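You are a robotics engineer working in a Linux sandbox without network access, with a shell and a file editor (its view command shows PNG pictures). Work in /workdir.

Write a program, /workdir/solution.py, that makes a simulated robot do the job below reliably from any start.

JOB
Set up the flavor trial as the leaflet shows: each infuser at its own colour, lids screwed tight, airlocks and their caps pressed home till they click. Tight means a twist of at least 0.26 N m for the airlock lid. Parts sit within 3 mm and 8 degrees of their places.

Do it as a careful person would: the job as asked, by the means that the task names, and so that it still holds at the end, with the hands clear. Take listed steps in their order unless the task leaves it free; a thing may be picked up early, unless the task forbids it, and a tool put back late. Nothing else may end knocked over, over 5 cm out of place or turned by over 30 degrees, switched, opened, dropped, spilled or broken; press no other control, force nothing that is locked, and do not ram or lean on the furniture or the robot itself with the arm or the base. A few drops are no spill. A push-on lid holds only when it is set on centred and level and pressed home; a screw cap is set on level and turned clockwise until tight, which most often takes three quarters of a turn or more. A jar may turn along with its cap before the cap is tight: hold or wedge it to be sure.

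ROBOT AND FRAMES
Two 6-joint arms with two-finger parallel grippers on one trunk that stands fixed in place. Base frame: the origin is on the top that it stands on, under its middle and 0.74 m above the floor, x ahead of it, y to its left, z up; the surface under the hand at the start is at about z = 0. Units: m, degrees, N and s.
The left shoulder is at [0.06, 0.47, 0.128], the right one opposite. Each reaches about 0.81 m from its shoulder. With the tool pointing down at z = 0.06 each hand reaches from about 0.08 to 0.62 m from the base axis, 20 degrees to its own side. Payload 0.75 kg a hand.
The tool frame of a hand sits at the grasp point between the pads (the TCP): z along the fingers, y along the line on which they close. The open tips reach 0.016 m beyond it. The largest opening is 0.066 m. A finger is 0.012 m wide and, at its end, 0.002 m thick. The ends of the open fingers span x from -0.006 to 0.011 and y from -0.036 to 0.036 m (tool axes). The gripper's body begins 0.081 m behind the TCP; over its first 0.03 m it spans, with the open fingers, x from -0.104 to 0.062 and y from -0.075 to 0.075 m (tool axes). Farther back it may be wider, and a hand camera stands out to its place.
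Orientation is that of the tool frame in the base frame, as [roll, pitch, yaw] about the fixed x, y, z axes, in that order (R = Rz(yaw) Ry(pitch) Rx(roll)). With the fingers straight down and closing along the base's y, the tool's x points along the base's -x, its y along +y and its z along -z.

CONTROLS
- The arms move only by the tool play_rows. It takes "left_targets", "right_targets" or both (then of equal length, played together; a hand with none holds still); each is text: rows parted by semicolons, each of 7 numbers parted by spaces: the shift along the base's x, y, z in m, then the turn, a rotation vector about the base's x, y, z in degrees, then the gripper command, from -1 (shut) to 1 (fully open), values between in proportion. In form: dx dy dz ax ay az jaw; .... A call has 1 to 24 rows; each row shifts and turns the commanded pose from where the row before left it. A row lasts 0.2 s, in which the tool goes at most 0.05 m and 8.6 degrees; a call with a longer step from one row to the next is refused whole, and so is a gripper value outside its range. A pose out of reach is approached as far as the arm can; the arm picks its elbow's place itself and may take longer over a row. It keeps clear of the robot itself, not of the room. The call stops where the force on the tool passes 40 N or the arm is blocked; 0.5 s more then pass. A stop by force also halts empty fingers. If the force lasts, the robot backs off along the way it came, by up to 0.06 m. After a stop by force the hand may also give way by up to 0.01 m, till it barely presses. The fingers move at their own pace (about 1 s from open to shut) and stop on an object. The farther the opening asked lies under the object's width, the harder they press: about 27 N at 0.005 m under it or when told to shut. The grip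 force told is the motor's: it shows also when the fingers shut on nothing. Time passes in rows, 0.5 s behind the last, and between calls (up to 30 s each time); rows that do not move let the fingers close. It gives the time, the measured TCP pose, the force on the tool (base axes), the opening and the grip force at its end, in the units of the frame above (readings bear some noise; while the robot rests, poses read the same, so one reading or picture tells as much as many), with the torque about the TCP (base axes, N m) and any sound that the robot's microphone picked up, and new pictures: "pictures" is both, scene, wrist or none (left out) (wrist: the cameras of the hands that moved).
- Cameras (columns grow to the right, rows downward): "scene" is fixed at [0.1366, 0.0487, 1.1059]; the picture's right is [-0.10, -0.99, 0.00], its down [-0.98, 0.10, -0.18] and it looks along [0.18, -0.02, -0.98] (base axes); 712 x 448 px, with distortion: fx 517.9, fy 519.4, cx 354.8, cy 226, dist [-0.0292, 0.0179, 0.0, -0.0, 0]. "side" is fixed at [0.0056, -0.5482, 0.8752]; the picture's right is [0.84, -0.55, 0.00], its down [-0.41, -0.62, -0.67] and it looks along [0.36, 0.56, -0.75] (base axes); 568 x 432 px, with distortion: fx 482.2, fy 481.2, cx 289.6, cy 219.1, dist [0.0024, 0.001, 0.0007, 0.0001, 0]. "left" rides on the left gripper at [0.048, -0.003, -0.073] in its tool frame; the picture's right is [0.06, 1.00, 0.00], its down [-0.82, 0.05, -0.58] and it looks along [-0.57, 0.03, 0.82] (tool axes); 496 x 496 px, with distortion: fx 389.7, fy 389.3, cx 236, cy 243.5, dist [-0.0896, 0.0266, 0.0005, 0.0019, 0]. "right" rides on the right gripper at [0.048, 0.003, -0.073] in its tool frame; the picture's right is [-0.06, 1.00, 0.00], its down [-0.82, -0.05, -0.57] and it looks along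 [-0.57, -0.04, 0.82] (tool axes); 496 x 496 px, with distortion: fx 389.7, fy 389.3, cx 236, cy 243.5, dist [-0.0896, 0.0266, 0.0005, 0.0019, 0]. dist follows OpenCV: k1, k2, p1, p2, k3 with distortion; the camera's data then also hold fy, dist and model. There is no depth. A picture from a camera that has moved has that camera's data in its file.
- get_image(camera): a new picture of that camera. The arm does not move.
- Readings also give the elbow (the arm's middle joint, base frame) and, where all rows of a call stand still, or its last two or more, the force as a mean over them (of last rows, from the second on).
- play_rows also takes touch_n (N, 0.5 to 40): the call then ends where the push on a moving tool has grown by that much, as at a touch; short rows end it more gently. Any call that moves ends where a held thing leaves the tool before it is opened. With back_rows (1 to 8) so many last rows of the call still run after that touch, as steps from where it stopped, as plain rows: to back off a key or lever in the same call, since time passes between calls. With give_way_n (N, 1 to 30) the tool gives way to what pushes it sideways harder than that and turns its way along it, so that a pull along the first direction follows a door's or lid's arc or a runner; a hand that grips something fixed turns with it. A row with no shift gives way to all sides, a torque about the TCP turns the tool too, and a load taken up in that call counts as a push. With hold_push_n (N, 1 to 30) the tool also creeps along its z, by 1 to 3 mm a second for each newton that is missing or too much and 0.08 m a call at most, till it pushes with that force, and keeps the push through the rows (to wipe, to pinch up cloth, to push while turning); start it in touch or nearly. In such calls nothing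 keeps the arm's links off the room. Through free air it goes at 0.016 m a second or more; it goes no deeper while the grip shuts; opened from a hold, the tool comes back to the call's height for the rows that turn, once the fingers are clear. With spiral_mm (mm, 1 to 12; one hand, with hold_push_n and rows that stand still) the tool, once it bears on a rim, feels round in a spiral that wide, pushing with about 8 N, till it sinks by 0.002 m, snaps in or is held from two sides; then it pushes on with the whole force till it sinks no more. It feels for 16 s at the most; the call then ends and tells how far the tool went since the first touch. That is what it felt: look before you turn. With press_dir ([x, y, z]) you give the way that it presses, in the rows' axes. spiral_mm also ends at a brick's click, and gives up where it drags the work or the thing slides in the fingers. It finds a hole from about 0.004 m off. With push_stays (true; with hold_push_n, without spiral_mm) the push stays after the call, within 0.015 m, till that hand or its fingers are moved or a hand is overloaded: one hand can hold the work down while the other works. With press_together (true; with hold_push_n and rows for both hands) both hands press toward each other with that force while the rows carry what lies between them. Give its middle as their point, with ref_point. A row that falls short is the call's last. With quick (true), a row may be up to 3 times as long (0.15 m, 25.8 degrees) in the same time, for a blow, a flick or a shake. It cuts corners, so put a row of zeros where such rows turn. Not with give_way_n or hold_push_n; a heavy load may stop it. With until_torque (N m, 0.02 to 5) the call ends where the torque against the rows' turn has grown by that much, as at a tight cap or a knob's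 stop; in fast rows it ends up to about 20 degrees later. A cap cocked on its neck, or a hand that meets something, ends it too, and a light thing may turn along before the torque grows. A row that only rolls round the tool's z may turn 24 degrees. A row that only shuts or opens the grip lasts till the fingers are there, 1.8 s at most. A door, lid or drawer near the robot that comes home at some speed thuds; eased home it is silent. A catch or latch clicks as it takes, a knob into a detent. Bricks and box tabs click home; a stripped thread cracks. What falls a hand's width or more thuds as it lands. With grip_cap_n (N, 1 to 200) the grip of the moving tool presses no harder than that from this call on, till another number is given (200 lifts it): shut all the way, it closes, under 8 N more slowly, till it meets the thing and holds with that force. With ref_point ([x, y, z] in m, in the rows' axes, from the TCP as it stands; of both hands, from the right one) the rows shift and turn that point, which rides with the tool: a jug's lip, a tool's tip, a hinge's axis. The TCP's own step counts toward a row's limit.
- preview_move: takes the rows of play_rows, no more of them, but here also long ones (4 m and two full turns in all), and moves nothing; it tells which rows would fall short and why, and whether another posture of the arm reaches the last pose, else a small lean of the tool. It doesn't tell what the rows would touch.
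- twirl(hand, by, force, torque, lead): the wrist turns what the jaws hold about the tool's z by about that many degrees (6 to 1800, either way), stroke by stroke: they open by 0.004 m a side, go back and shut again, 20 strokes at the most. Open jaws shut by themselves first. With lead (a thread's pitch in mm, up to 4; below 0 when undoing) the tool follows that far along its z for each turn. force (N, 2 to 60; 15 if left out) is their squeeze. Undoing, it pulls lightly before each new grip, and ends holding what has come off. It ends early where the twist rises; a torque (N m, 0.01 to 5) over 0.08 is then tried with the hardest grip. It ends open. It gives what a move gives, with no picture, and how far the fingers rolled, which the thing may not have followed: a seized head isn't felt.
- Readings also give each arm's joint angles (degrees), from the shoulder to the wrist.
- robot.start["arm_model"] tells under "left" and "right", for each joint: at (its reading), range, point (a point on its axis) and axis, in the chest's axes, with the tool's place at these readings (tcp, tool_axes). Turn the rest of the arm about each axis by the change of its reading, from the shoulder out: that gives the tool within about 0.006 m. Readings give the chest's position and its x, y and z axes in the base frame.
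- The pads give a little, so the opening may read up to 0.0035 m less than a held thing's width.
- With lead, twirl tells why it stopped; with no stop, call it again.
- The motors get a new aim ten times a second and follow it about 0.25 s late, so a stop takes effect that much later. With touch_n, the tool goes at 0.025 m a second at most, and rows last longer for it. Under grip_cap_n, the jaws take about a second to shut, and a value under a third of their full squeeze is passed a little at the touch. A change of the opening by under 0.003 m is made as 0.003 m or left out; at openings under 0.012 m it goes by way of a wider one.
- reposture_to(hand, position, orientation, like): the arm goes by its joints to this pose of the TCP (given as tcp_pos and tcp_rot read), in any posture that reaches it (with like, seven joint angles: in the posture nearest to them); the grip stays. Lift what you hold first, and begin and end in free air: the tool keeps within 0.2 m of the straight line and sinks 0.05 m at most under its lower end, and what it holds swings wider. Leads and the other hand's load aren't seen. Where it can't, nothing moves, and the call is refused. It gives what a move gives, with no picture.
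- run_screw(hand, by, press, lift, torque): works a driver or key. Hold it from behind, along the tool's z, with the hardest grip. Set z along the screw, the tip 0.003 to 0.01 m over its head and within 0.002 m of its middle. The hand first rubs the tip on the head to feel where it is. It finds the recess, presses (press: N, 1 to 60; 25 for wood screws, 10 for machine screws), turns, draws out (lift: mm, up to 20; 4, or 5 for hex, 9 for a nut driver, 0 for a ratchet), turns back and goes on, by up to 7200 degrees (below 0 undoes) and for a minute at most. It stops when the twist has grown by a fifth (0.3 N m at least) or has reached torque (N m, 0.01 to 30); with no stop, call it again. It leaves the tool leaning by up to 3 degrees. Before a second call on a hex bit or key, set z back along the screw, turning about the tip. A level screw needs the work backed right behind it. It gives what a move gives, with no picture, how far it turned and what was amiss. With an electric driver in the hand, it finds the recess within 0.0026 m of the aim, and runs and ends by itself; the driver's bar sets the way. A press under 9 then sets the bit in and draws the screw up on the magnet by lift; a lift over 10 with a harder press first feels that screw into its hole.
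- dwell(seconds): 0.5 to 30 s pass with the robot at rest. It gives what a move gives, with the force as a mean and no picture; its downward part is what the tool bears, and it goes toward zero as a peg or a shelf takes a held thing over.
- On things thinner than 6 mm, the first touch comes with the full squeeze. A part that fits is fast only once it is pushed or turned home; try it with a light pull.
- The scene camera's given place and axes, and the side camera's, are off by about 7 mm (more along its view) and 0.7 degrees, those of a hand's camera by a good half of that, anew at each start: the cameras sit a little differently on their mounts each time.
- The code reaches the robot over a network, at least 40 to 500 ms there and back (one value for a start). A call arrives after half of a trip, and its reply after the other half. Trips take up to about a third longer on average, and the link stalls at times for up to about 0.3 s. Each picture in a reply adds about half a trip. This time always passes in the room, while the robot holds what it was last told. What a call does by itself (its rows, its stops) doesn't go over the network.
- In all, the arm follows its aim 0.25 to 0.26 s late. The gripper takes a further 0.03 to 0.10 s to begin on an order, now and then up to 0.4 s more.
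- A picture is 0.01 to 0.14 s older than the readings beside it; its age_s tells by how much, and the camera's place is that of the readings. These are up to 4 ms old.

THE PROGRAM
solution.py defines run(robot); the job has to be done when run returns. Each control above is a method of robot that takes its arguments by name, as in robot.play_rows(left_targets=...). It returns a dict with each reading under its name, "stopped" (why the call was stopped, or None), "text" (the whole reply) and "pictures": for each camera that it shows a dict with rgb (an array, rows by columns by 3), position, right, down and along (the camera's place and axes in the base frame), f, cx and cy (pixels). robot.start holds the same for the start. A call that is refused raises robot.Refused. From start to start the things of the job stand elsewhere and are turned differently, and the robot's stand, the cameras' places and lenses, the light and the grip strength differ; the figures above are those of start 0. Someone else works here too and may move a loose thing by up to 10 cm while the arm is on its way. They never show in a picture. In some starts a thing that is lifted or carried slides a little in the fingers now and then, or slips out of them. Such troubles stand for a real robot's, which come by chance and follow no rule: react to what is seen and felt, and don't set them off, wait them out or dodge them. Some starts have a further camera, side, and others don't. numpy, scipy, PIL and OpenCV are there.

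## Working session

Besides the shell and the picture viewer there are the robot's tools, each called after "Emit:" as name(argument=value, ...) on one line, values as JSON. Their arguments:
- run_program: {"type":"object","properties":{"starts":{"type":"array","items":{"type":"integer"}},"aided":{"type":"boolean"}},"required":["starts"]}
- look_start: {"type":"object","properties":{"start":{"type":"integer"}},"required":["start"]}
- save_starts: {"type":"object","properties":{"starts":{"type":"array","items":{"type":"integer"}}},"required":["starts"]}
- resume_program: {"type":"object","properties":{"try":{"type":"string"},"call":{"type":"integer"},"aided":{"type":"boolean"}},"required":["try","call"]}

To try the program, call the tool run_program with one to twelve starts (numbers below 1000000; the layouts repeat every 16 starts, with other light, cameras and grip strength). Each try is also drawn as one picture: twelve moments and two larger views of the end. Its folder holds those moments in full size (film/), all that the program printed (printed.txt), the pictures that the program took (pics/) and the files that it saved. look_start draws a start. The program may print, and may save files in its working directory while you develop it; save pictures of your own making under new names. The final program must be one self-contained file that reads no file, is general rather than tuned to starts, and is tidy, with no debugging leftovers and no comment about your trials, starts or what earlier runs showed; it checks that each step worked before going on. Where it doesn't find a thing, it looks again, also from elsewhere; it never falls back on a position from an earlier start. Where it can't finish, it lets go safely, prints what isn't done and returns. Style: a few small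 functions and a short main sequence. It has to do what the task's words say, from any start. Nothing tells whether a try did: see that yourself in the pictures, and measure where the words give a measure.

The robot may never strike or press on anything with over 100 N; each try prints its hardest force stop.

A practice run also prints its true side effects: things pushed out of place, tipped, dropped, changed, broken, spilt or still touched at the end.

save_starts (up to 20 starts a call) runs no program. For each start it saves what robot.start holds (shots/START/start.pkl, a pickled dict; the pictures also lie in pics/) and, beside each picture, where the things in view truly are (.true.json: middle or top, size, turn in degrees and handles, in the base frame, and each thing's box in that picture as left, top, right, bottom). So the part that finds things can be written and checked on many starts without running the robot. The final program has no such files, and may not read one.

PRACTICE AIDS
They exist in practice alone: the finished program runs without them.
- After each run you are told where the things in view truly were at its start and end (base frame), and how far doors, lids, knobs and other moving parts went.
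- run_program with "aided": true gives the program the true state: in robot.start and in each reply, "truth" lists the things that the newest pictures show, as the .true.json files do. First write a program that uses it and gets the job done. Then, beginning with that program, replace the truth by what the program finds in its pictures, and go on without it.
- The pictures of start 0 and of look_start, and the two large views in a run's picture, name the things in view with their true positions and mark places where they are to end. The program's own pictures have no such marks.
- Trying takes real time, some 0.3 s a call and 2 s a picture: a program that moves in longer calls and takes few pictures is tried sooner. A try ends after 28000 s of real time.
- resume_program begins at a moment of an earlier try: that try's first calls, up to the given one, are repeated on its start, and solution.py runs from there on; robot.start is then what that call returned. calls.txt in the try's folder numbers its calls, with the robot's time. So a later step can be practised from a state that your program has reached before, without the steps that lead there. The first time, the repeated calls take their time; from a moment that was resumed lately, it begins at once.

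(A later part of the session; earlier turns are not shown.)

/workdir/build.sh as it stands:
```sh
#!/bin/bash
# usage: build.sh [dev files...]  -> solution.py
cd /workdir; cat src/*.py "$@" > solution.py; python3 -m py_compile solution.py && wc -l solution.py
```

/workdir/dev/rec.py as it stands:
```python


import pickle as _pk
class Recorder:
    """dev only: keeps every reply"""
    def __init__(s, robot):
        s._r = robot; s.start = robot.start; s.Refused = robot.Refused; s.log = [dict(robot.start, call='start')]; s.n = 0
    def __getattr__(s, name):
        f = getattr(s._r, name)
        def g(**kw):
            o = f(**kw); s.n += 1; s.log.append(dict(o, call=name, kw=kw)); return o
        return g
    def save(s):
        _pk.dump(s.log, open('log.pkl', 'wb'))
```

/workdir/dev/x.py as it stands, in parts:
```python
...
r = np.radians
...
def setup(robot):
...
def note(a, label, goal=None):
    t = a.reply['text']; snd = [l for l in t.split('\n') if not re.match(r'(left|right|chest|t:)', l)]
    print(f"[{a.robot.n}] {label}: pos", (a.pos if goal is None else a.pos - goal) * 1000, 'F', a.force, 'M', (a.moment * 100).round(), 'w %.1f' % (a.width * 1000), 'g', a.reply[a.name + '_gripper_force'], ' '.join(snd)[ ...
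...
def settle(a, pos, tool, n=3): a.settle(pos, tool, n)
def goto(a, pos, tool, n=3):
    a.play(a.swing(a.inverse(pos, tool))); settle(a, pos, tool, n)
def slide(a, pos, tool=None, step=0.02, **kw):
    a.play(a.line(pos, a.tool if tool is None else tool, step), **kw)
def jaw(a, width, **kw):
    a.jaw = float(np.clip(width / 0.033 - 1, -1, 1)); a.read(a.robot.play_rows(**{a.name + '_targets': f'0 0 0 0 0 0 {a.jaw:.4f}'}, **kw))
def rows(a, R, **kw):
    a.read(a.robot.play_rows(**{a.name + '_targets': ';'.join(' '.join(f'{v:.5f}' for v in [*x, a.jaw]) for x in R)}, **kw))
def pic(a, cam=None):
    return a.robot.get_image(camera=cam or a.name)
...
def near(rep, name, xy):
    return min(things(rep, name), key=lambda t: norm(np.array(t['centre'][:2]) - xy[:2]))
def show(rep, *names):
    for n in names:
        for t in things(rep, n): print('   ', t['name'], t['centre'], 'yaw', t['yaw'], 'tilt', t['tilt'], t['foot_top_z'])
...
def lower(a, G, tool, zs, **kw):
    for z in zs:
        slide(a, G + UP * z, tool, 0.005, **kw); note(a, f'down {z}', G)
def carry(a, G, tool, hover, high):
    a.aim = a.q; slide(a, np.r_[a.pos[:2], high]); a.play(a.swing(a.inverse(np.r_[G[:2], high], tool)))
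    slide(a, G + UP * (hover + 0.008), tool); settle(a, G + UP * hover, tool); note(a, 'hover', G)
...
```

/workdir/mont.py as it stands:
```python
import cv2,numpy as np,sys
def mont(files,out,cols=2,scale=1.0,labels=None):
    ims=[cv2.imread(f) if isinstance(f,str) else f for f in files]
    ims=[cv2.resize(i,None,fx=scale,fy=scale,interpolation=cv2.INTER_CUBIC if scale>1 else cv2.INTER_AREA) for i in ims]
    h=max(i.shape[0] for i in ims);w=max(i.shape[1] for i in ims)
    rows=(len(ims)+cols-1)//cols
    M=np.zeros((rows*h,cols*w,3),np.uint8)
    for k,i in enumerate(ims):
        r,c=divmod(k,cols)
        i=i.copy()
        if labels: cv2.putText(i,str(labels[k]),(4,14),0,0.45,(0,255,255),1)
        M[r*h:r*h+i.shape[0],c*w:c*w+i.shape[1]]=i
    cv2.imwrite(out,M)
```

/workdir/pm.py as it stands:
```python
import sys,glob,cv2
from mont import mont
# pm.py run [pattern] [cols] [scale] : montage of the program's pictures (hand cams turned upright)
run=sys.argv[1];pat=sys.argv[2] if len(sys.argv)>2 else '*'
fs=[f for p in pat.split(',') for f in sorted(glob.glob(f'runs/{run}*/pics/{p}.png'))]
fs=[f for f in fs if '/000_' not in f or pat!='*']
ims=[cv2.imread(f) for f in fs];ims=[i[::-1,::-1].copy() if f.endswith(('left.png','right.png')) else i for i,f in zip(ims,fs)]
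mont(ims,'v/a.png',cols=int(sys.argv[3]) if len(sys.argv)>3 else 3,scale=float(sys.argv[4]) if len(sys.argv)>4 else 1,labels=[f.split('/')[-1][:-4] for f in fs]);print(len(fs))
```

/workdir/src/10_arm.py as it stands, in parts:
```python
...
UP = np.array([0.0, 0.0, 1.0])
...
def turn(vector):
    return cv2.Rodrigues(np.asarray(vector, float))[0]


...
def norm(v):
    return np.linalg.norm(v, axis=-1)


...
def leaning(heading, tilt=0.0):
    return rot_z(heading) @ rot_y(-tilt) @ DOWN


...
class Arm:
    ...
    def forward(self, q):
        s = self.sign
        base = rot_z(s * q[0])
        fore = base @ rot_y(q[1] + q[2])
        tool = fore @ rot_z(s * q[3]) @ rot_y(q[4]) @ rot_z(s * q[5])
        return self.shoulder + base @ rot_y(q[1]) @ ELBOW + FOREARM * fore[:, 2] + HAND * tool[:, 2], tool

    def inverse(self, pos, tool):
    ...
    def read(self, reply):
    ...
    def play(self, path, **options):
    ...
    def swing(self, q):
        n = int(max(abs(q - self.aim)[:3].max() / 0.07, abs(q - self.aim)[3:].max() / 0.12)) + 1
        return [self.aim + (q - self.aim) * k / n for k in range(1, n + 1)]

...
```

```bash
cd /workdir && head -5 runs/014_start16/printed.txt; python3 - <<'EOF'
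s=open('/workdir/dev/x.py').read()
s+='''def fetch(a, name, xy, tool, z, width=0.066, g=(0, 0, 0), **kw):
    j = np.r_[xy[:2], z]; g = tool @ np.array(g, float)
    while True:
        goto(a, j - g + UP * 0.08, tool, 0)
        if abs(a.width - width) > 0.002: jaw(a, width)
        slide(a, j - g + UP * 0.035, tool); settle(a, j - g + UP * 0.03, tool, 2)
        k = np.r_[near(pic(a, 'side'), name, j)['centre'][:2], z]
        if norm(k - j) < 0.003: break
        print('moved', k); j = k; slide(a, a.pos + UP * 0.05)
    slide(a, j - g, tool); note(a, 'at grasp', j - g); jaw(a, 0, **kw); note(a, 'gripped', j - g)
    hold = a.tool.T @ (j - a.pos); hold[1] = 0
    return hold, a.tool.T @ UP
'''
open('/workdir/dev/x.py','w').write(s)
EOF
cat > dev/e11.py <<'EOF'
def run(robot):
    robot = Recorder(robot); L, R = setup(robot); S = robot.start
    P = np.array([0.3337, -0.0317, 0]); a = R; tool = leaning(r(45))
    hold, _ = fetch(a, 'lid', [0.232, -0.248], tool, 0, g=(0, 0, 0.0205)); pic(a)
    tool = leaning(r(150)); G = P + UP * 0.1 - tool @ hold
    carry(a, G, tool, 0.014, 0.16); pic(a); lower(a, G, tool, (0.004, 0, -0.004, -0.008, -0.012)); show(pic(a, 'side'), 'lid')
    for k in range(12):
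        a.play([a.aim + [0, 0, 0, 0, 0, r(7 * i)] for i in (1, 2, 3)]); note(a, f'q6 {np.degrees(a.q[5]):.1f}', G)
        if k % 6 == 5: t = pic(a, 'side'); print([(x['name'][-3:], x['centre'], x['yaw'], x['tilt']) for x in (near(t, 'lid', P), near(t, 'trial jar', P))])
    robot.save()
EOF
./build.sh dev/rec.py dev/x.py dev/e11.py
```

```text
[ 0.2 -0.2  0. ]
[8] at grasp: pos [-1.2 -1.9 -1.5] F [0.6 0.3 4.4] M [-9.  0.  0.] w 66.1 g 0.1 
[9] gripped: pos [-3.8 -0.3 -3.2] F [2.6 2.7 3.9] M [ 0.  7. -3.] w 0.0 g 24.1 
[16] hover: pos [ 0.7 -0.5 15.3] F [1.9 1.5 2.4] M [ 8. -7. 11.] w 0.0 g 24.5 
    airlock lid [0.152, -0.267, 0.011] yaw 134.0 tilt 0 [0.0, 0.022]
207 solution.py
```

Emit:
resume_program(try="013_start16", call=47, aided=true)

```text
start 16: the program ran to its end; ended at 121 s after 40 calls; force stops 0; side effects: trial lid is still touched; picture: runs/015_start16/film.png
truly, at the start (base frame, m): jar holder middle [0.33, 0.04, 0.017], turned -90.0 degrees; trial jar middle [0.13, 0.026, 0.048], turned -160.0 degrees; ginger infuser middle [0.456, 0.291, 0.024], turned 6.0 degrees; airlock bell middle [0.479, -0.149, 0.019], turned 88.0 degrees; trial jar middle [0.384, 0.421, 0.048], turned -169.0 degrees; berry infuser middle [0.279, 0.444, 0.024], turned 23.0 degrees; airlock bell middle [0.524, -0.013, 0.019], turned 76.0 degrees; trial jar middle [0.489, 0.406, 0.048], turned -41.0 degrees; mint infuser middle [0.343, 0.323, 0.024], turned -74.0 degrees; airlock bell middle [0.092, -0.085, 0.019], turned 157.0 degrees; stick thermometer middle [0.455, -0.05, 0.067], turned -90.0 degrees; airlock lid middle [0.232, -0.248, 0.011], turned 132.0 degrees; airlock body middle [0.407, 0.162, 0.018], turned -157.0 degrees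; airlock cap middle [0.235, 0.197, 0.006], turned 169.0 degrees; airlock lid middle [0.337, -0.193, 0.011], turned -29.0 degrees; airlock body middle [0.484, 0.2, 0.018], turned 142.0 degrees
truly, at the end (base frame, m): jar holder middle [0.329, 0.04, 0.017], turned -90.0 degrees; trial jar middle [0.333, -0.032, 0.056], turned 173.0 degrees; ginger infuser middle [0.456, 0.291, 0.024], turned 6.0 degrees; airlock bell middle [0.479, -0.149, 0.019], turned 88.0 degrees; trial jar middle [0.384, 0.421, 0.048], turned -169.0 degrees; berry infuser middle [0.279, 0.444, 0.024], turned 23.0 degrees; airlock bell middle [0.524, -0.013, 0.019], turned 76.0 degrees; trial jar middle [0.489, 0.406, 0.048], turned -41.0 degrees; mint infuser middle [0.333, -0.032, 0.083], turned -107.0 degrees; airlock bell middle [0.092, -0.085, 0.019], turned 157.0 degrees; stick thermometer middle [0.455, -0.05, 0.067], turned -90.0 degrees; airlock lid middle [0.333, -0.032, 0.107], turned -15.0 degrees; airlock body middle [0.407, 0.162, 0.018], turned -157.0 degrees; airlock cap middle [0.235, 0.197, 0.006], turned 169.0 degrees; airlock lid middle [0.337, -0.193, 0.011], turned -29.0 degrees; airlock body middle [0.484, 0.2, 0.018], turned 142.0 degrees
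moved [ 0.2 -0.3  0. ]
[11] at grasp: pos [-0.8 -0.2  1.6] F [0.1 1.8 4.3] M [-6.  5. -1.] w 66.1 g 0.1 
[12] gripped: pos [-0.8 -0.2  0.9] F [ 0.6 -1.2  2.3] M [ 18. -11.   4.] w 55.7 g 30.1 
[19] hover: pos [ 0.1 -0.4 15.6] F [1.8 1.2 0.4] M [ 5. -6. 11.] w 55.7 g 30.8 
[21] down 0.004: pos [-0.  -0.3  6.6] F [5.9 7.1 5.9] M [-12.   5.   6.] w 55.7 g 31.2 
[22] down 0: pos [-0.1 -0.2  1.5] F [4.8 5.1 4.6] M [-6. -5.  5.] w 55.7 g 31.3 
[23] down -0.004: pos [-0.4 -1.  -0.7] F [8.1 7.8 9.2] M [-16.  21.   4.] w 55.4 g 29.9 
[24] down -0.008: pos [-0.1 -1.2 -0.8] F [ 7.3  6.8 11.8] M [-29.  29.  12.] w 55.4 g 30.4 
[25] down -0.012: pos [ 0.1 -1.4 -1.3] F [ 4.5  6.2 13.2] M [-31.  29.   8.] w 55.4 g 30.3 
    airlock lid [0.333, -0.032, 0.109] yaw -122.0 tilt 0 [0.098, 0.12]
    airlock lid [0.337, -0.193, 0.011] yaw -29.0 tilt 0 [0.0, 0.022]
[27] q6 -70.9: pos [-0.2 -1.2 -1.6] F [-1.  -2.9  8. ] M [ 4. 16. 14.] w 55.4 g 30.1 
[28] q6 -49.5: pos [-0.6 -1.3 -1.5] F [ -4.6 -10.8   6.6] M [17. 16. 12.] w 55.4 g 30.1 
[29] q6 -28.5: pos [-1.2 -1.6 -2.1] F [-4.2 -6.7  5.8] M [ 8.  8. 15.] w 55.4 g 30.0 
[30] q6 -7.1: pos [-1.7 -0.5 -2. ] F [-5.  -9.1  5.8] M [12.  8. 15.] w 55.4 g 29.9 
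[31] q6 14.0: pos [-1.9  0.2 -2. ] F [-4.7 -9.5  5.5] M [25.  4. 14.] w 55.4 g 30.1 
[32] q6 34.6: pos [-2.3  1.  -2.1] F [-5.3 -9.6  3.8] M [ 28. -19.  15.] w 55.4 g 30.4 
[('lid', [0.331, -0.03, 0.108], 112.0, 2), ('jar', [0.332, -0.032, 0.056], 176.0, 2)]
[34] q6 55.6: pos [-2.4  1.9 -2.2] F [-4.5 -7.4  4.2] M [ 38. -27.  13.] w 55.4 g 30.3 
[35] q6 76.1: pos [-2.3  2.8 -2.3] F [1.5 1.2 6.9] M [ 11. -14.  13.] w 55.4 g 30.4 
[36] q6 96.9: pos [-0.8  2.5 -3. ] F [-2.9 -4.5  3. ] M [ 36. -33.  18.] w 55.4 g 30.3 
[37] q6 117.8: pos [ 0.6  2.  -3.3] F [ 7.8 10.3 11.1] M [ 12. -16.  15.] w 55.4 g 30.5 
[38] q6 138.5: pos [ 0.9  1.1 -3.6] F [ 6.9  7.9 10.2] M [  3. -34.  15.] w 55.4 g 30.7 
[39] q6 159.3: pos [ 1.2  0.1 -4. ] F [3.1 2.6 7.6] M [ -7. -36.  16.] w 55.4 g 30.6 
[('lid', [0.333, -0.032, 0.107], -15.0, 1), ('jar', [0.333, -0.032, 0.056], 173.0, 1)]
```

```bash
cd /workdir && tail -2 runs/015_start16/calls.txt | cut -c1-100; cat > dev/e12.py <<'EOF'
def run(robot):
    robot = Recorder(robot); L, R = setup(robot); S = robot.start
    P = np.array([0.3333, -0.0317, 0]); a = R; a.jaw = -1
    jaw(a, 0.066); a.aim = a.q; slide(a, a.pos + UP * 0.02); a.aim = a.q
    tool = leaning(r(150)); G = P + UP * (0.096 + 0.0215)
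    a.play(a.swing(a.inverse(G + UP * 0.02, tool))); settle(a, G + UP * 0.012, tool); slide(a, G, tool); note(a, 'at', G); jaw(a, 0); note(a, 'grip', G)
    lower(a, G, tool, (-0.008,))
    for k in range(16):
        a.play([a.aim + [0, 0, 0, 0, 0, r(5 * i)] for i in (1, 2, 3)]); note(a, f'q6 {np.degrees(a.q[5]):.1f} lag {np.degrees(a.aim[5] - a.q[5]):.1f}', G)
        if k % 4 == 3: t = pic(a, 'side'); print([(x['name'][-3:], x['centre'], x['yaw'], x['tilt']) for x in (near(t, 'lid', P), near(t, 'trial jar', P))])
    robot.save()
EOF
./build.sh dev/rec.py dev/x.py dev/e12.py
```

```text
86 121.0 s play_rows
87 121.2 s get_image
208 solution.py
```

Emit:
resume_program(try="015_start16", call=87, aided=true)

```text
start 16: the program ran to its end; ended at 159 s after 28 calls; force stops 0; side effects: trial lid is still touched; picture: runs/016_start16/film.png
truly, at the start (base frame, m): jar holder middle [0.33, 0.04, 0.017], turned -90.0 degrees; trial jar middle [0.13, 0.026, 0.048], turned -160.0 degrees; ginger infuser middle [0.456, 0.291, 0.024], turned 6.0 degrees; airlock bell middle [0.479, -0.149, 0.019], turned 88.0 degrees; trial jar middle [0.384, 0.421, 0.048], turned -169.0 degrees; berry infuser middle [0.279, 0.444, 0.024], turned 23.0 degrees; airlock bell middle [0.524, -0.013, 0.019], turned 76.0 degrees; trial jar middle [0.489, 0.406, 0.048], turned -41.0 degrees; mint infuser middle [0.343, 0.323, 0.024], turned -74.0 degrees; airlock bell middle [0.092, -0.085, 0.019], turned 157.0 degrees; stick thermometer middle [0.455, -0.05, 0.067], turned -90.0 degrees; airlock lid middle [0.232, -0.248, 0.011], turned 132.0 degrees; airlock body middle [0.407, 0.162, 0.018], turned -157.0 degrees; airlock cap middle [0.235, 0.197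, 0.006], turned 169.0 degrees; airlock lid middle [0.337, -0.193, 0.011], turned -29.0 degrees; airlock body middle [0.484, 0.2, 0.018], turned 142.0 degrees
truly, at the end (base frame, m): jar holder middle [0.328, 0.039, 0.017], turned -90.0 degrees; trial jar middle [0.332, -0.031, 0.057], turned 164.0 degrees; ginger infuser middle [0.456, 0.291, 0.024], turned 6.0 degrees; airlock bell middle [0.479, -0.149, 0.019], turned 88.0 degrees; trial jar middle [0.384, 0.421, 0.048], turned -169.0 degrees; berry infuser middle [0.279, 0.444, 0.024], turned 23.0 degrees; airlock bell middle [0.524, -0.013, 0.019], turned 76.0 degrees; trial jar middle [0.489, 0.406, 0.048], turned -41.0 degrees; mint infuser middle [0.332, -0.03, 0.084], turned -115.0 degrees; airlock bell middle [0.092, -0.085, 0.019], turned 157.0 degrees; stick thermometer middle [0.455, -0.05, 0.067], turned -90.0 degrees; airlock lid middle [0.333, -0.029, 0.105], turned 106.0 degrees; airlock body middle [0.407, 0.162, 0.018], turned -157.0 degrees; airlock cap middle [0.235, 0.197, 0.006], turned 169.0 degrees; airlock lid middle [0.337, -0.193, 0.011], turned -29.0 degrees; airlock body middle [0.484, 0.2, 0.018], turned 142.0 degrees
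[6] at: pos [-0.7 -1.9  0.5] F [-1.7 -4.4  0.6] M [  1. -12.  11.] w 66.1 g 0.1 
[7] grip: pos [-1.5 -1.6  0.8] F [-0.7 -4.1  0. ] M [7. 2. 9.] w 55.4 g 30.9 
[8] down -0.008: pos [-1.1 -1.   0. ] F [ 4.7  5.8 12.9] M [-37.  29.   6.] w 55.4 g 31.1 
[9] q6 -77.2 lag 0.3: pos [-1.  -0.7 -0.2] F [ 6.   6.9 11.2] M [-31.  29.  17.] w 55.4 g 30.6 
[10] q6 -61.9 lag -0.0: pos [-1.  -0.7 -0.3] F [-5.2 -9.5  3. ] M [20. -2. 16.] w 55.4 g 30.4 
[11] q6 -46.7 lag -0.3: pos [-0.5 -0.5 -0.6] F [-3.2 -4.9  4.7] M [ 0. 15. 16.] w 55.4 g 30.8 
[12] q6 -31.4 lag -0.5: pos [-0.8 -0.5 -0.7] F [-4.4 -9.7  2.8] M [24.  3. 15.] w 55.4 g 30.8 
[('lid', [0.331, -0.033, 0.106], -75.0, 1), ('jar', [0.332, -0.033, 0.056], 170.0, 1)]
[14] q6 -16.4 lag -0.5: pos [-0.9 -0.6 -0.7] F [-0.2 -2.7  6. ] M [-9. 24. 16.] w 55.4 g 30.4 
[15] q6 -1.6 lag -0.3: pos [-0.8 -0.5 -0.7] F [-4.3 -9.7  3.1] M [28. -2. 14.] w 55.4 g 31.3 
[16] q6 13.5 lag -0.4: pos [-1.3 -0.1 -0.6] F [-5.1 -9.3  2.8] M [23. -8. 16.] w 55.4 g 30.4 
[17] q6 28.4 lag -0.3: pos [-1.6  0.8 -0.7] F [-5.8 -9.6  3.2] M [31. -8. 17.] w 55.4 g 30.9 
[('lid', [0.329, -0.031, 0.106], -134.0, 3), ('jar', [0.331, -0.032, 0.056], 169.0, 2)]
[19] q6 43.3 lag -0.2: pos [-1.9  1.3 -0.6] F [-1.7 -4.4  4.2] M [ 21. -13.  16.] w 55.4 g 30.7 
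[20] q6 58.1 lag -0.0: pos [-1.7  2.  -0.5] F [5.8 7.1 8.6] M [ 4.  0. 16.] w 55.4 g 30.3 
[21] q6 73.0 lag 0.1: pos [-1.5  2.8 -0.5] F [-4.6 -8.4  1.2] M [ 53. -31.  18.] w 55.4 g 30.6 
[22] q6 87.9 lag 0.1: pos [-1.3  3.2 -0.6] F [-3.1 -6.6  2.6] M [ 42. -31.  14.] w 55.4 g 30.5 
[('lid', [0.329, -0.027, 0.106], 166.0, 4), ('jar', [0.33, -0.03, 0.057], 167.0, 4)]
[24] q6 102.7 lag 0.4: pos [-0.9  3.2 -0.6] F [1.  0.5 4.6] M [ 20. -24.  17.] w 55.4 g 30.8 
[25] q6 117.5 lag 0.6: pos [ 0.7  2.8 -1. ] F [ 7.3 10.2 10. ] M [  9. -24.  16.] w 55.4 g 30.7 
[26] q6 132.0 lag 1.1: pos [ 2.1  1.6 -1.3] F [ 7.8 10.7 10.3] M [  6. -28.  18.] w 55.4 g 31.0 
[27] q6 147.2 lag 0.8: pos [ 2.   0.3 -1.6] F [ 8.8 10.   8.9] M [  5. -20.  14.] w 55.4 g 31.4 
[('lid', [0.333, -0.029, 0.105], 106.0, 3), ('jar', [0.332, -0.031, 0.057], 164.0, 3)]
```

```bash
cd /workdir && tail -1 runs/016_start16/calls.txt | cut -c1-100; cat > dev/e12.py <<'EOF'
def run(robot):
    robot = Recorder(robot); L, R = setup(robot); S = robot.start
    P = np.array([0.332, -0.0315, 0]); a = R; a.jaw = -1
    jaw(a, 0.066); a.aim = a.q; slide(a, a.pos + UP * 0.02); a.aim = a.q
    tool = leaning(r(110)); G = P + UP * (0.094 + 0.0215)
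    a.play(a.swing(a.inverse(G + UP * 0.02, tool))); settle(a, G + UP * 0.012, tool); pic(a); slide(a, G, tool); note(a, 'at', G); jaw(a, 0); note(a, 'grip', G)
    lower(a, G, tool, (-0.012,))
    for k in range(12):
        a.play([a.aim + [0, 0, 0, 0, 0, r(5 * i)] for i in (1, 2, 3)]); note(a, f'q6 {np.degrees(a.q[5]):.1f} lag {np.degrees(a.aim[5] - a.q[5]):.1f}', G)
        if k % 4 == 3: t = pic(a, 'side'); print([(x['name'][-3:], x['centre'], x['yaw'], x['tilt']) for x in (near(t, 'lid', P), near(t, 'trial jar', P))])
    robot.save()
EOF
./build.sh dev/rec.py dev/x.py dev/e12.py
```

```text
115 159.1 s get_image
208 solution.py
```

Emit:
resume_program(try="016_start16", call=115, aided=true)

```text
start 16: the program ran to its end; ended at 194 s after 26 calls; force stops 0; side effects: trial lid is still touched; picture: runs/017_start16/film.png
truly, at the start (base frame, m): jar holder middle [0.33, 0.04, 0.017], turned -90.0 degrees; trial jar middle [0.13, 0.026, 0.048], turned -160.0 degrees; ginger infuser middle [0.456, 0.291, 0.024], turned 6.0 degrees; airlock bell middle [0.479, -0.149, 0.019], turned 88.0 degrees; trial jar middle [0.384, 0.421, 0.048], turned -169.0 degrees; berry infuser middle [0.279, 0.444, 0.024], turned 23.0 degrees; airlock bell middle [0.524, -0.013, 0.019], turned 76.0 degrees; trial jar middle [0.489, 0.406, 0.048], turned -41.0 degrees; mint infuser middle [0.343, 0.323, 0.024], turned -74.0 degrees; airlock bell middle [0.092, -0.085, 0.019], turned 157.0 degrees; stick thermometer middle [0.455, -0.05, 0.067], turned -90.0 degrees; airlock lid middle [0.232, -0.248, 0.011], turned 132.0 degrees; airlock body middle [0.407, 0.162, 0.018], turned -157.0 degrees; airlock cap middle [0.235, 0.197, 0.006], turned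 169.0 degrees; airlock lid middle [0.337, -0.193, 0.011], turned -29.0 degrees; airlock body middle [0.484, 0.2, 0.018], turned 142.0 degrees
truly, at the end (base frame, m): jar holder middle [0.328, 0.039, 0.017], turned -90.0 degrees; trial jar middle [0.331, -0.032, 0.056], turned 52.0 degrees; ginger infuser middle [0.456, 0.291, 0.024], turned 6.0 degrees; airlock bell middle [0.479, -0.149, 0.019], turned 88.0 degrees; trial jar middle [0.384, 0.421, 0.048], turned -169.0 degrees; berry infuser middle [0.279, 0.444, 0.024], turned 23.0 degrees; airlock bell middle [0.524, -0.013, 0.019], turned 76.0 degrees; trial jar middle [0.489, 0.406, 0.048], turned -41.0 degrees; mint infuser middle [0.332, -0.031, 0.083], turned 131.0 degrees; airlock bell middle [0.092, -0.085, 0.019], turned 157.0 degrees; stick thermometer middle [0.455, -0.05, 0.067], turned -90.0 degrees; airlock lid middle [0.332, -0.03, 0.104], turned -73.0 degrees; airlock body middle [0.407, 0.162, 0.018], turned -157.0 degrees; airlock cap middle [0.235, 0.197, 0.006], turned 169.0 degrees; airlock lid middle [0.337, -0.193, 0.011], turned -29.0 degrees; airlock body middle [0.484, 0.2, 0.018], turned 142.0 degrees
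[9] at: pos [ 0.1 -0.5  3.8] F [2.1 1.1 4.3] M [-11.  -4.  -1.] w 66.1 g 0.0 
[10] grip: pos [ 0.  -0.5  3.3] F [2.5 2.4 6.4] M [-15.   4.  14.] w 55.4 g 31.1 
[11] down -0.012: pos [ 0.2 -0.   2.9] F [ 2.9  3.6 15.8] M [-34.  12.  12.] w 55.4 g 30.7 
[12] q6 -37.0 lag 0.2: pos [0.7 0.2 2.6] F [ 0.1 -2.6 12.2] M [-7. 15. 13.] w 55.4 g 31.2 
[13] q6 -21.7 lag -0.1: pos [1.  0.2 2.4] F [ 2.9  0.7 13.5] M [-12.  24.  15.] w 55.4 g 30.8 
[14] q6 -6.6 lag -0.2: pos [ 1.2 -0.   2.3] F [-0.7 -3.4 12. ] M [ 5. 18. 19.] w 55.4 g 30.9 
[15] q6 8.6 lag -0.4: pos [ 2.1 -0.6  2.1] F [-1.2 -7.1 11. ] M [ 6. 21. 17.] w 55.4 g 30.6 
[('lid', [0.331, -0.033, 0.103], 46.0, 0), ('jar', [0.331, -0.033, 0.056], 163.0, 0)]
[17] q6 23.1 lag 0.1: pos [ 2.6 -0.7  2. ] F [-3.9 -9.7  7.8] M [21.  1. 37.] w 55.4 g 30.6 
[18] q6 38.3 lag -0.1: pos [ 2.6 -1.1  2. ] F [-3.  -8.9  9.1] M [12.  2. 37.] w 55.4 g 30.9 
[19] q6 53.2 lag 0.0: pos [ 2.8 -1.2  2. ] F [-3.5 -9.3  8.6] M [32. -4. 35.] w 55.4 g 30.8 
[20] q6 68.3 lag -0.1: pos [ 2.9 -1.5  2.1] F [ 0.9 -0.8 13.2] M [-17.   5.  36.] w 55.4 g 30.9 
[('lid', [0.331, -0.032, 0.103], -14.0, 1), ('jar', [0.331, -0.033, 0.056], 110.0, 1)]
[22] q6 83.0 lag 0.2: pos [ 3.1 -2.   2.1] F [ 0.5 -3.6 11.4] M [  3. -18.  36.] w 55.4 g 31.0 
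[23] q6 98.1 lag 0.1: pos [ 3.1 -2.1  2.1] F [ 3.8  1.5 14.5] M [-18.  -2.  37.] w 55.4 g 30.8 
[24] q6 112.6 lag 0.6: pos [ 2.6 -1.9  2.1] F [ -3.4 -10.4  10.2] M [ 14. -31.  39.] w 55.4 g 31.5 
[25] q6 127.4 lag 0.8: pos [ 2.7 -2.1  2. ] F [-3.5 -9.1 10.6] M [ 12. -34.  37.] w 55.4 g 30.8 
[('lid', [0.332, -0.03, 0.104], -73.0, 2), ('jar', [0.331, -0.032, 0.056], 52.0, 2)]
```

```bash
cd /workdir
tail -1 runs/017_start16/calls.txt | cut -c1-100; cat > dev/e12.py <<'EOF'
def run(robot):
    robot = Recorder(robot); L, R = setup(robot); S = robot.start
    a = R; a.jaw = -1; G = a.pos.copy(); tool = a.tool.copy()
    for d in (0.005, 0.005, 0.005):
        slide(a, a.forward(a.aim)[0] - UP * d, tool); a.play([a.aim + [0, 0, 0, 0, 0, r(4 * i)] for i in (1, 2, 3)]); note(a, f'q6 {np.degrees(a.q[5]):.1f} lag {np.degrees(a.aim[5] - a.q[5]):.1f}', G)
    t = pic(a, 'side'); print([(x['name'][-3:], x['centre'], x['yaw'], x['tilt']) for x in (near(t, 'lid', G), near(t, 'trial jar', G))])
    slide(a, a.forward(a.aim)[0] + UP * 0.022, tool); note(a, 'eased', G); jaw(a, 0.066); a.aim = a.q; slide(a, a.pos + UP * 0.06); pic(a)
    goto(a, np.array([0.25, -0.3, 0.25]), leaning(r(30)), 0)
    a = L; hd = r(232); s = np.array([np.cos(hd), np.sin(hd), 0]); tool = leaning(hd, r(48))
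    c = np.array([0.484, 0.2, 0.018]) - s * 0.017
    print(np.degrees(a.inverse(c, tool)))
    hold, up = fetch(a, 'body', c + s * 0.017, tool, 0.018, g=tool.T @ (s * 0.017) + [0.002, 0, 0.003]); pic(a)
    axis = -a.tool.T @ s; tip = hold - axis * 0.039
    P = np.array([0.332, -0.0315, 0.115]); best = None
    for h in range(0, 360, 10):
        tool = leaning(r(h), r(-42)); G = P - tool @ tip; q = np.degrees(a.inverse(G, tool))
        if norm(G - 0.2 * tool[:, 2] - a.shoulder) < 0.58 and abs(q[5]) < 165: print(h, q)
        if norm(G - 0.2 * tool[:, 2] - a.shoulder) < 0.58 and abs(q[5]) < 165 and (best is None or abs(q[5]) < best[0]): best = abs(q[5]), tool
    tool = best[1]; tool = turn(np.cross(tool @ axis, UP)) @ tool; G = P - tool @ tip
    carry(a, G, tool, 0.01, 0.21); pic(a); show(pic(a, 'side'), 'body'); lower(a, G, tool, (0, -0.005, -0.01, -0.015, -0.02, -0.025, -0.03, -0.035, -0.04)); show(pic(a, 'side'), 'body')
    jaw(a, 0.05); a.aim = a.q; slide(a, a.pos - tool[:, 2] * 0.04 + UP * 0.02); show(pic(a), 'body')
EOF
./build.sh dev/rec.py dev/x.py dev/e12.py
```

```text
141 193.4 s get_image
218 solution.py
```

Emit:
resume_program(try="017_start16", call=141, aided=true)

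```text
start 16: the program ran to its end; ended at 246 s after 41 calls; force stops 0; side effects: none; picture: runs/018_start16/film.png
truly, at the start (base frame, m): jar holder middle [0.33, 0.04, 0.017], turned -90.0 degrees; trial jar middle [0.13, 0.026, 0.048], turned -160.0 degrees; ginger infuser middle [0.456, 0.291, 0.024], turned 6.0 degrees; airlock bell middle [0.479, -0.149, 0.019], turned 88.0 degrees; trial jar middle [0.384, 0.421, 0.048], turned -169.0 degrees; berry infuser middle [0.279, 0.444, 0.024], turned 23.0 degrees; airlock bell middle [0.524, -0.013, 0.019], turned 76.0 degrees; trial jar middle [0.489, 0.406, 0.048], turned -41.0 degrees; mint infuser middle [0.343, 0.323, 0.024], turned -74.0 degrees; airlock bell middle [0.092, -0.085, 0.019], turned 157.0 degrees; stick thermometer middle [0.455, -0.05, 0.067], turned -90.0 degrees; airlock lid middle [0.232, -0.248, 0.011], turned 132.0 degrees; airlock body middle [0.407, 0.162, 0.018], turned -157.0 degrees; airlock cap middle [0.235, 0.197, 0.006], turned 169.0 degrees; airlock lid middle [0.337, -0.193, 0.011], turned -29.0 degrees; airlock body middle [0.484, 0.2, 0.018], turned 142.0 degrees
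truly, at the end (base frame, m): jar holder middle [0.327, 0.037, 0.017], turned -91.0 degrees; trial jar middle [0.391, -0.027, 0.051], turned 114.0 degrees; ginger infuser middle [0.456, 0.291, 0.024], turned 6.0 degrees; airlock bell middle [0.479, -0.149, 0.019], turned 88.0 degrees; trial jar middle [0.384, 0.421, 0.048], turned -169.0 degrees; berry infuser middle [0.279, 0.444, 0.024], turned 23.0 degrees; airlock bell middle [0.524, -0.013, 0.019], turned 76.0 degrees; trial jar middle [0.489, 0.406, 0.048], turned -41.0 degrees; airlock bell middle [0.092, -0.085, 0.019], turned 157.0 degrees; stick thermometer middle [0.464, -0.05, 0.067], turned -88.0 degrees; airlock lid middle [0.428, -0.046, 0.027], turned -111.0 degrees; airlock body middle [0.407, 0.162, 0.018], turned -157.0 degrees; airlock cap middle [0.235, 0.197, 0.006], turned 169.0 degrees; airlock lid middle [0.337, -0.193, 0.011], turned -29.0 degrees; airlock body middle [0.304, -0.107, 0.052], turned -109.0 degrees; airlock cap middle [0.232, 0.125, 0.006], turned -116.0 degrees
0.7 -2.5] F [ 0.9 -1.7 22.9] M [-1.  4. 60.] w 54.5 g 28.2 
[6] q6 139.5 lag 0.0: pos [-0.6  0.9 -2.8] F [-1.2 -5.3 27.2] M [ 3. -1. 50.] w 54.5 g 28.7 
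[('lid', [0.332, -0.029, 0.104], -82.0, 2), ('jar', [0.331, -0.031, 0.056], 43.0, 2)]
[8] eased: pos [-0.6  0.5 -2.1] F [ -7.3 -11.7  -3.9] M [ 26. -28. -15.] w 54.5 g 28.7 
[  14.9   50.5   63.2   43.1   89.9 -122.7]
[18] at grasp: pos [-0.3 -0.7  4.1] F [ 1.4 -0.1  3.5] M [ 0. 14.  4.] w 65.8 g 0.1 
[19] gripped: pos [-1.  -0.5  1.1] F [ 1.2 -0.2  2.8] M [10. -4. 15.] w 34.2 g 31.0 
50 [47.6 39.1 51.6 41.8 84.4 95.2]
60 [ 48.2  33.   62.4  41.4  73.9 100.1]
70 [ 49.3  28.   70.8  40.4  64.1 106.7]
80 [ 51.   23.9  77.4  38.2  54.8 115.1]
90 [ 53.2  20.6  82.5  33.7  46.3 126.2]
100 [ 55.9  18.3  86.1  25.7  39.1 141.1]
110 [ 58.9  17.   88.1  13.3  34.2 160.6]
130 [  65.2   17.3   87.7  -17.6   35.4 -154.1]
140 [  68.1   18.9   85.1  -28.6   41.1 -136. ]
150 [  70.6   21.6   81.1  -35.4   48.9 -122.4]
160 [  72.7   25.1   75.5  -39.    57.6 -112.3]
170 [  74.2   29.4   68.4  -40.8   67.1 -104.5]
180 [ 75.1  34.7  59.3 -41.6  77.1 -98.5]
190 [ 75.5  41.4  47.6 -41.9  87.8 -94. ]
[26] hover: pos [ 1.8  0.8 12.8] F [ 1.5 -3.5 -1.6] M [ -8.  12. -10.] w 34.2 g 31.2 
    airlock body [0.407, 0.162, 0.018] yaw -157.0 tilt 90 [0.0, 0.036]
    airlock body [0.332, -0.031, 0.168] yaw -160.0 tilt 3 [0.128, 0.208]
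[29] down 0: pos [0.6 0.9 0.9] F [  6.1 -17.3   2.3] M [16. 10. -1.] w 34.2 g 31.1 
[30] down -0.005: pos [ 0.5  0.9 -4.8] F [  4.9 -18.9   2.6] M [14. 11. -2.] w 34.2 g 30.8 
[31] down -0.01: pos [ 0.5  0.4 -9.1] F [  5.  -17.9   2.8] M [13. 12.  1.] w 34.2 g 31.5 
[32] down -0.015: pos [  0.5   1.5 -15.7] F [  4.2 -17.5   2. ] M [16. 13.  2.] w 34.2 g 30.7 
[33] down -0.02: pos [  0.4   1.  -21. ] F [  3.9 -14.3   1.9] M [12. 14.  0.] w 34.2 g 30.5 
[34] down -0.025: pos [  0.2   1.2 -26.1] F [  3.4 -13.    1.4] M [  0.   7. -14.] w 34.2 g 31.0 
[35] down -0.03: pos [ -0.2   1.7 -30.7] F [  4.3 -12.6   2.3] M [15. 11.  1.] w 34.2 g 30.7 
[36] down -0.035: pos [  0.4   2.4 -34.7] F [-0.2 -0.5  0.2] M [ -5.   9. -11.] w 34.2 g 30.7 
[37] down -0.04: pos [  0.    3.  -37.9] F [ 2.2 -7.4  2.2] M [11. 12.  2.] w 34.2 g 30.5 
    airlock body [0.407, 0.162, 0.018] yaw -157.0 tilt 90 [0.0, 0.036]
    airlock body [0.331, -0.03, 0.117] yaw -160.0 tilt 3 [0.077, 0.158]
    airlock body [0.407, 0.162, 0.018] yaw -157.0 tilt 90 [0.0, 0.036]
    airlock body [0.304, -0.107, 0.052] yaw -109.0 tilt 91 [0.029, 0.075]
```

```bash
cd /workdir && head -3 runs/018_start16/printed.txt
```

```text
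[2] q6 139.9 lag -0.3: pos [-0.5  0.1 -2.5] F [ 3.2  2.8 21.4] M [-16.  -5.  53.] w 54.8 g 28.8 
[4] q6 139.6 lag -0.0: pos [-0.4  0.7 -2.5] F [ 0.9 -1.7 22.9] M [-1.  4. 60.] w 54.5 g 28.2 
[6] q6 139.5 lag 0.0: pos [-0.6  0.9 -2.8] F [-1.2 -5.3 27.2] M [ 3. -1. 50.] w 54.5 g 28.7 
```

View /workdir/runs/018_start16/film.png

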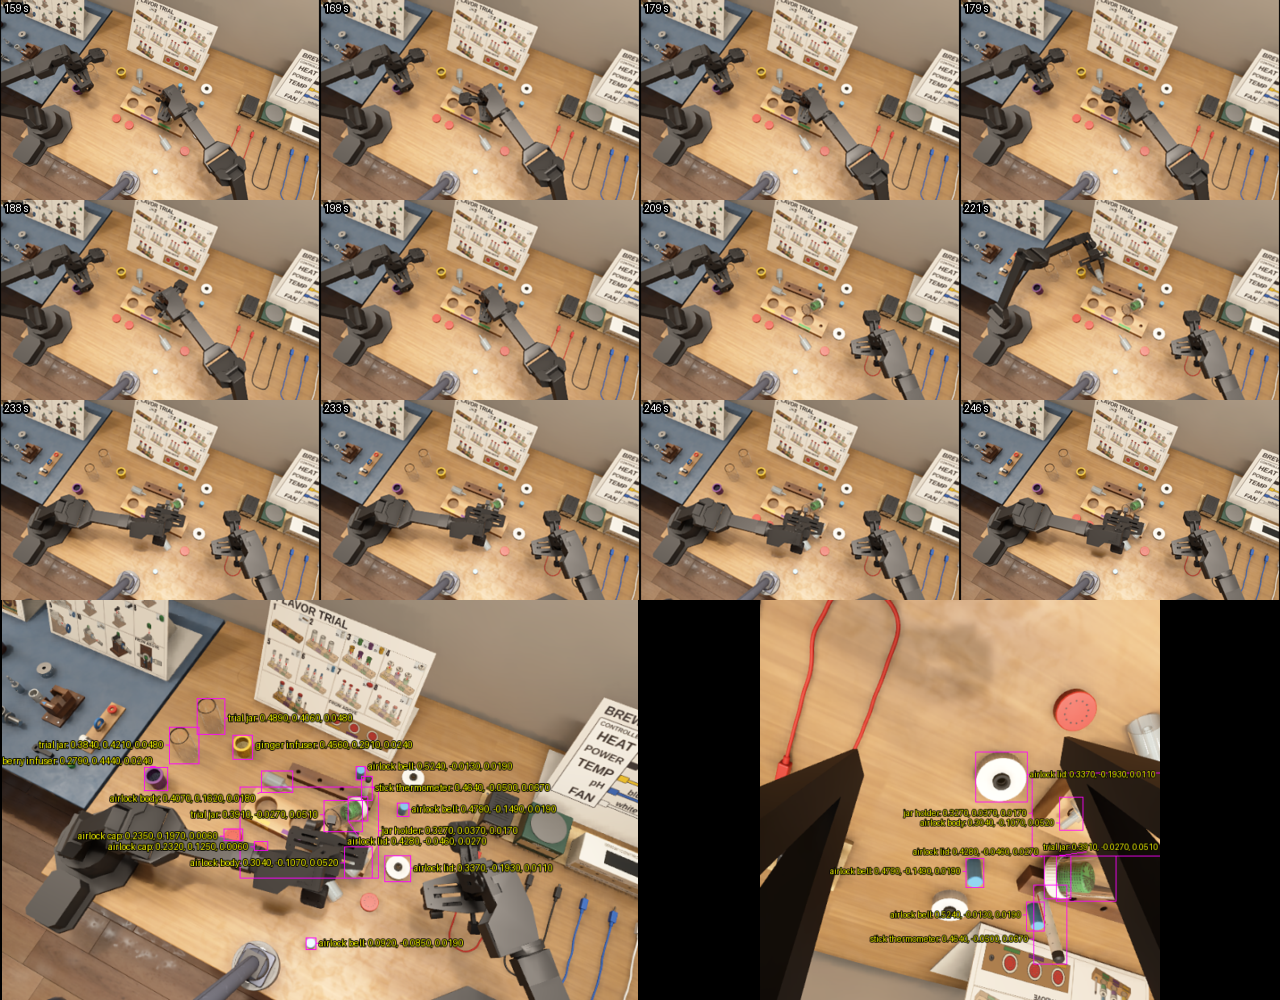

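```bash
cd /workdir && ls runs/018_start16/pics | tr '\n' ' '; python3 pm.py 018 '*' 4 0.7; sed -n '141,156p' runs/018_start16/calls.txt | cut -c1-200
```

```text
174_side.json 174_side.png 182_side.json 182_side.png 186_right.json 186_right.png 193_side.json 193_side.png 197_left.json 197_left.png 205_left.json 205_left.png 206_side.json 206_side.png 216_side.json 216_side.png 220_left.json 220_left.png 9
141 193.4 s get_image
142 194.4 s play_rows
143 195.7 s play_rows
144 196.8 s play_rows
145 198.1 s play_rows
146 199.2 s play_rows
147 200.4 s play_rows
148 200.6 s get_image
149 201.8 s play_rows
150 202.9 s play_rows
151 204.4 s play_rows
152 204.5 s get_image
153 208.7 s play_rows
154 213.2 s play_rows
155 214.5 s play_rows
156 216.0 s play_rows
```

View /workdir/v/a.png

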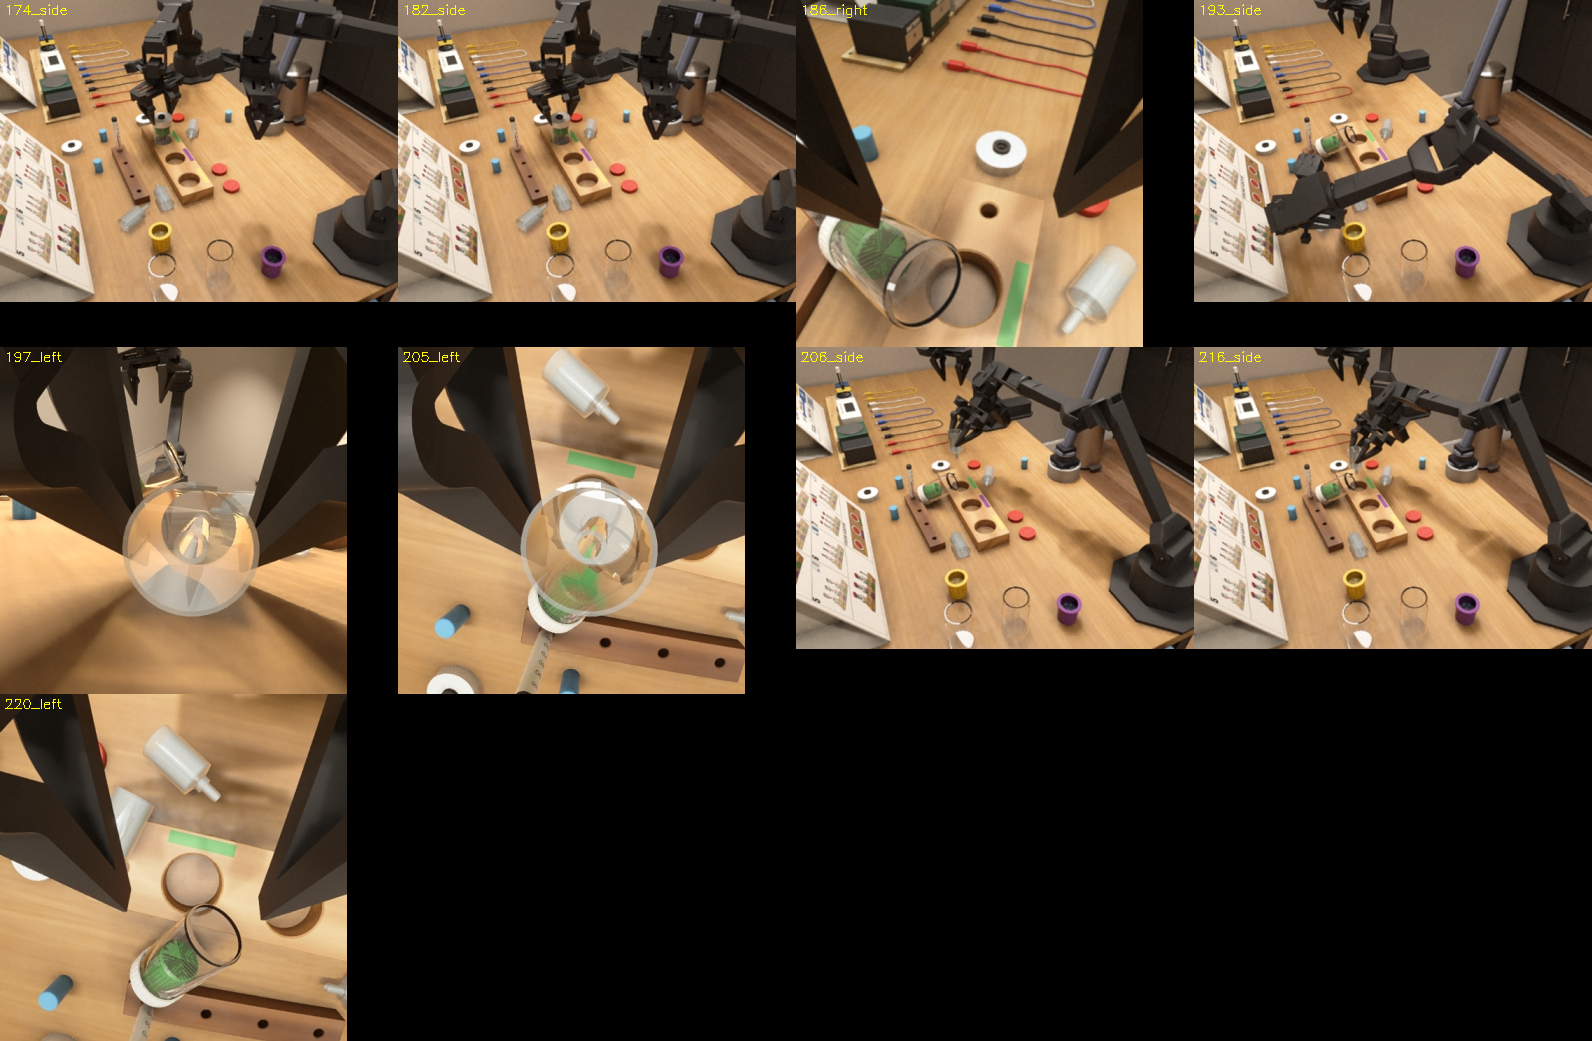

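```bash
cd /workdir && cat > dev/e13.py <<'EOF'
def run(robot):
    robot = Recorder(robot); L, R = setup(robot); S = robot.start
    a = R; a.jaw = -1; G = a.pos.copy(); tool = a.tool.copy()
    note(a, 'start', G); pic(a)
    jaw(a, 0.066); note(a, 'opened', G); pic(a); t = pic(a, 'side'); print([(x['name'][-3:], x['centre'], x['yaw'], x['tilt']) for x in (near(t, 'lid', G), near(t, 'trial jar', G))])
    a.aim = a.q
    for k in range(4):
        slide(a, a.forward(a.aim)[0] + UP * 0.01); note(a, 'up', G); t = pic(a); print([(x['name'][-3:], x['centre'], x['yaw'], x['tilt']) for x in (near(t, 'lid', G), near(t, 'trial jar', G))])
EOF
./build.sh dev/rec.py dev/x.py dev/e13.py
```

```text
205 solution.py
```

Emit:
resume_program(try="018_start16", call=149, aided=true)

```text
start 16: the program ran to its end; ended at 209 s after 12 calls; force stops 0; side effects: none; picture: runs/019_start16/film.png
truly, at the start (base frame, m): jar holder middle [0.33, 0.04, 0.017], turned -90.0 degrees; trial jar middle [0.13, 0.026, 0.048], turned -160.0 degrees; ginger infuser middle [0.456, 0.291, 0.024], turned 6.0 degrees; airlock bell middle [0.479, -0.149, 0.019], turned 88.0 degrees; trial jar middle [0.384, 0.421, 0.048], turned -169.0 degrees; berry infuser middle [0.279, 0.444, 0.024], turned 23.0 degrees; airlock bell middle [0.524, -0.013, 0.019], turned 76.0 degrees; trial jar middle [0.489, 0.406, 0.048], turned -41.0 degrees; mint infuser middle [0.343, 0.323, 0.024], turned -74.0 degrees; airlock bell middle [0.092, -0.085, 0.019], turned 157.0 degrees; stick thermometer middle [0.455, -0.05, 0.067], turned -90.0 degrees; airlock lid middle [0.232, -0.248, 0.011], turned 132.0 degrees; airlock body middle [0.407, 0.162, 0.018], turned -157.0 degrees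; airlock cap middle [0.235, 0.197, 0.006], turned 169.0 degrees; airlock lid middle [0.337, -0.193, 0.011], turned -29.0 degrees; airlock body middle [0.484, 0.2, 0.018], turned 142.0 degrees
truly, at the end (base frame, m): jar holder middle [0.327, 0.037, 0.017], turned -91.0 degrees; trial jar middle [0.403, -0.058, 0.033], turned 170.0 degrees; ginger infuser middle [0.456, 0.291, 0.024], turned 6.0 degrees; airlock bell middle [0.479, -0.149, 0.019], turned 88.0 degrees; trial jar middle [0.384, 0.421, 0.048], turned -169.0 degrees; berry infuser middle [0.279, 0.444, 0.024], turned 23.0 degrees; airlock bell middle [0.524, -0.013, 0.019], turned 76.0 degrees; trial jar middle [0.489, 0.406, 0.048], turned -41.0 degrees; airlock bell middle [0.092, -0.085, 0.019], turned 157.0 degrees; stick thermometer middle [0.458, -0.05, 0.067], turned -89.0 degrees; airlock lid middle [0.409, -0.011, 0.03], turned -171.0 degrees; airlock body middle [0.407, 0.162, 0.018], turned -157.0 degrees; airlock cap middle [0.235, 0.197, 0.006], turned 169.0 degrees; airlock lid middle [0.337, -0.193, 0.011], turned -29.0 degrees; airlock body middle [0.484, 0.2, 0.018], turned 142.0 degrees; airlock cap middle [0.232, 0.125, 0.006], turned -116.0 degrees
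[0] start: pos [0. 0. 0.] F [ -6.7 -12.1  -4.2] M [ 26. -25. -13.] w 54.5 g 28.8 
[2] opened: pos [ 0.1  0.5 -0.2] F [ 1.3  1.4 -0.2] M [-7. -9. -4.] w 65.5 g 0.2 
[('lid', [0.327, -0.032, 0.105], -71.0, 3), ('jar', [0.328, -0.034, 0.058], 54.0, 3)]
[5] up: pos [-0.4  0.3  9.3] F [ -6.5 -10.7  -5.8] M [ 11.  -5. -11.] w 65.5 g 0.0 
[('lid', [0.327, -0.032, 0.115], -71.0, 2), ('jar', [0.328, -0.034, 0.068], 53.0, 2)]
[7] up: pos [-0.2  0.6 16.7] F [ -7.5 -14.3  -5.9] M [  9. -12.  -6.] w 65.5 g 0.1 
[('lid', [0.327, -0.032, 0.123], -71.0, 2), ('jar', [0.328, -0.033, 0.076], 53.0, 2)]
[9] up: pos [-0.3  1.  26.8] F [ -7.3 -14.   -3.6] M [ 10.  -2. -12.] w 65.8 g 0.2 
[('lid', [0.336, -0.031, 0.126], -75.0, 11), ('jar', [0.328, -0.036, 0.079], 50.0, 11)]
[11] up: pos [-1.2  0.8 36.9] F [ -9.8 -14.8  -4.2] M [  3. -12. -11.] w 65.5 g 0.0 
[('lid', [0.418, -0.01, 0.028], -87.0, 128), ('jar', [0.387, -0.031, 0.057], 131.0, 128)]
```

```bash
cd /workdir && python3 pm.py 019 '*right' 3 0.9; python3 pm.py 019 '*right' 3 0.9 >/dev/null
```

```text
6
```

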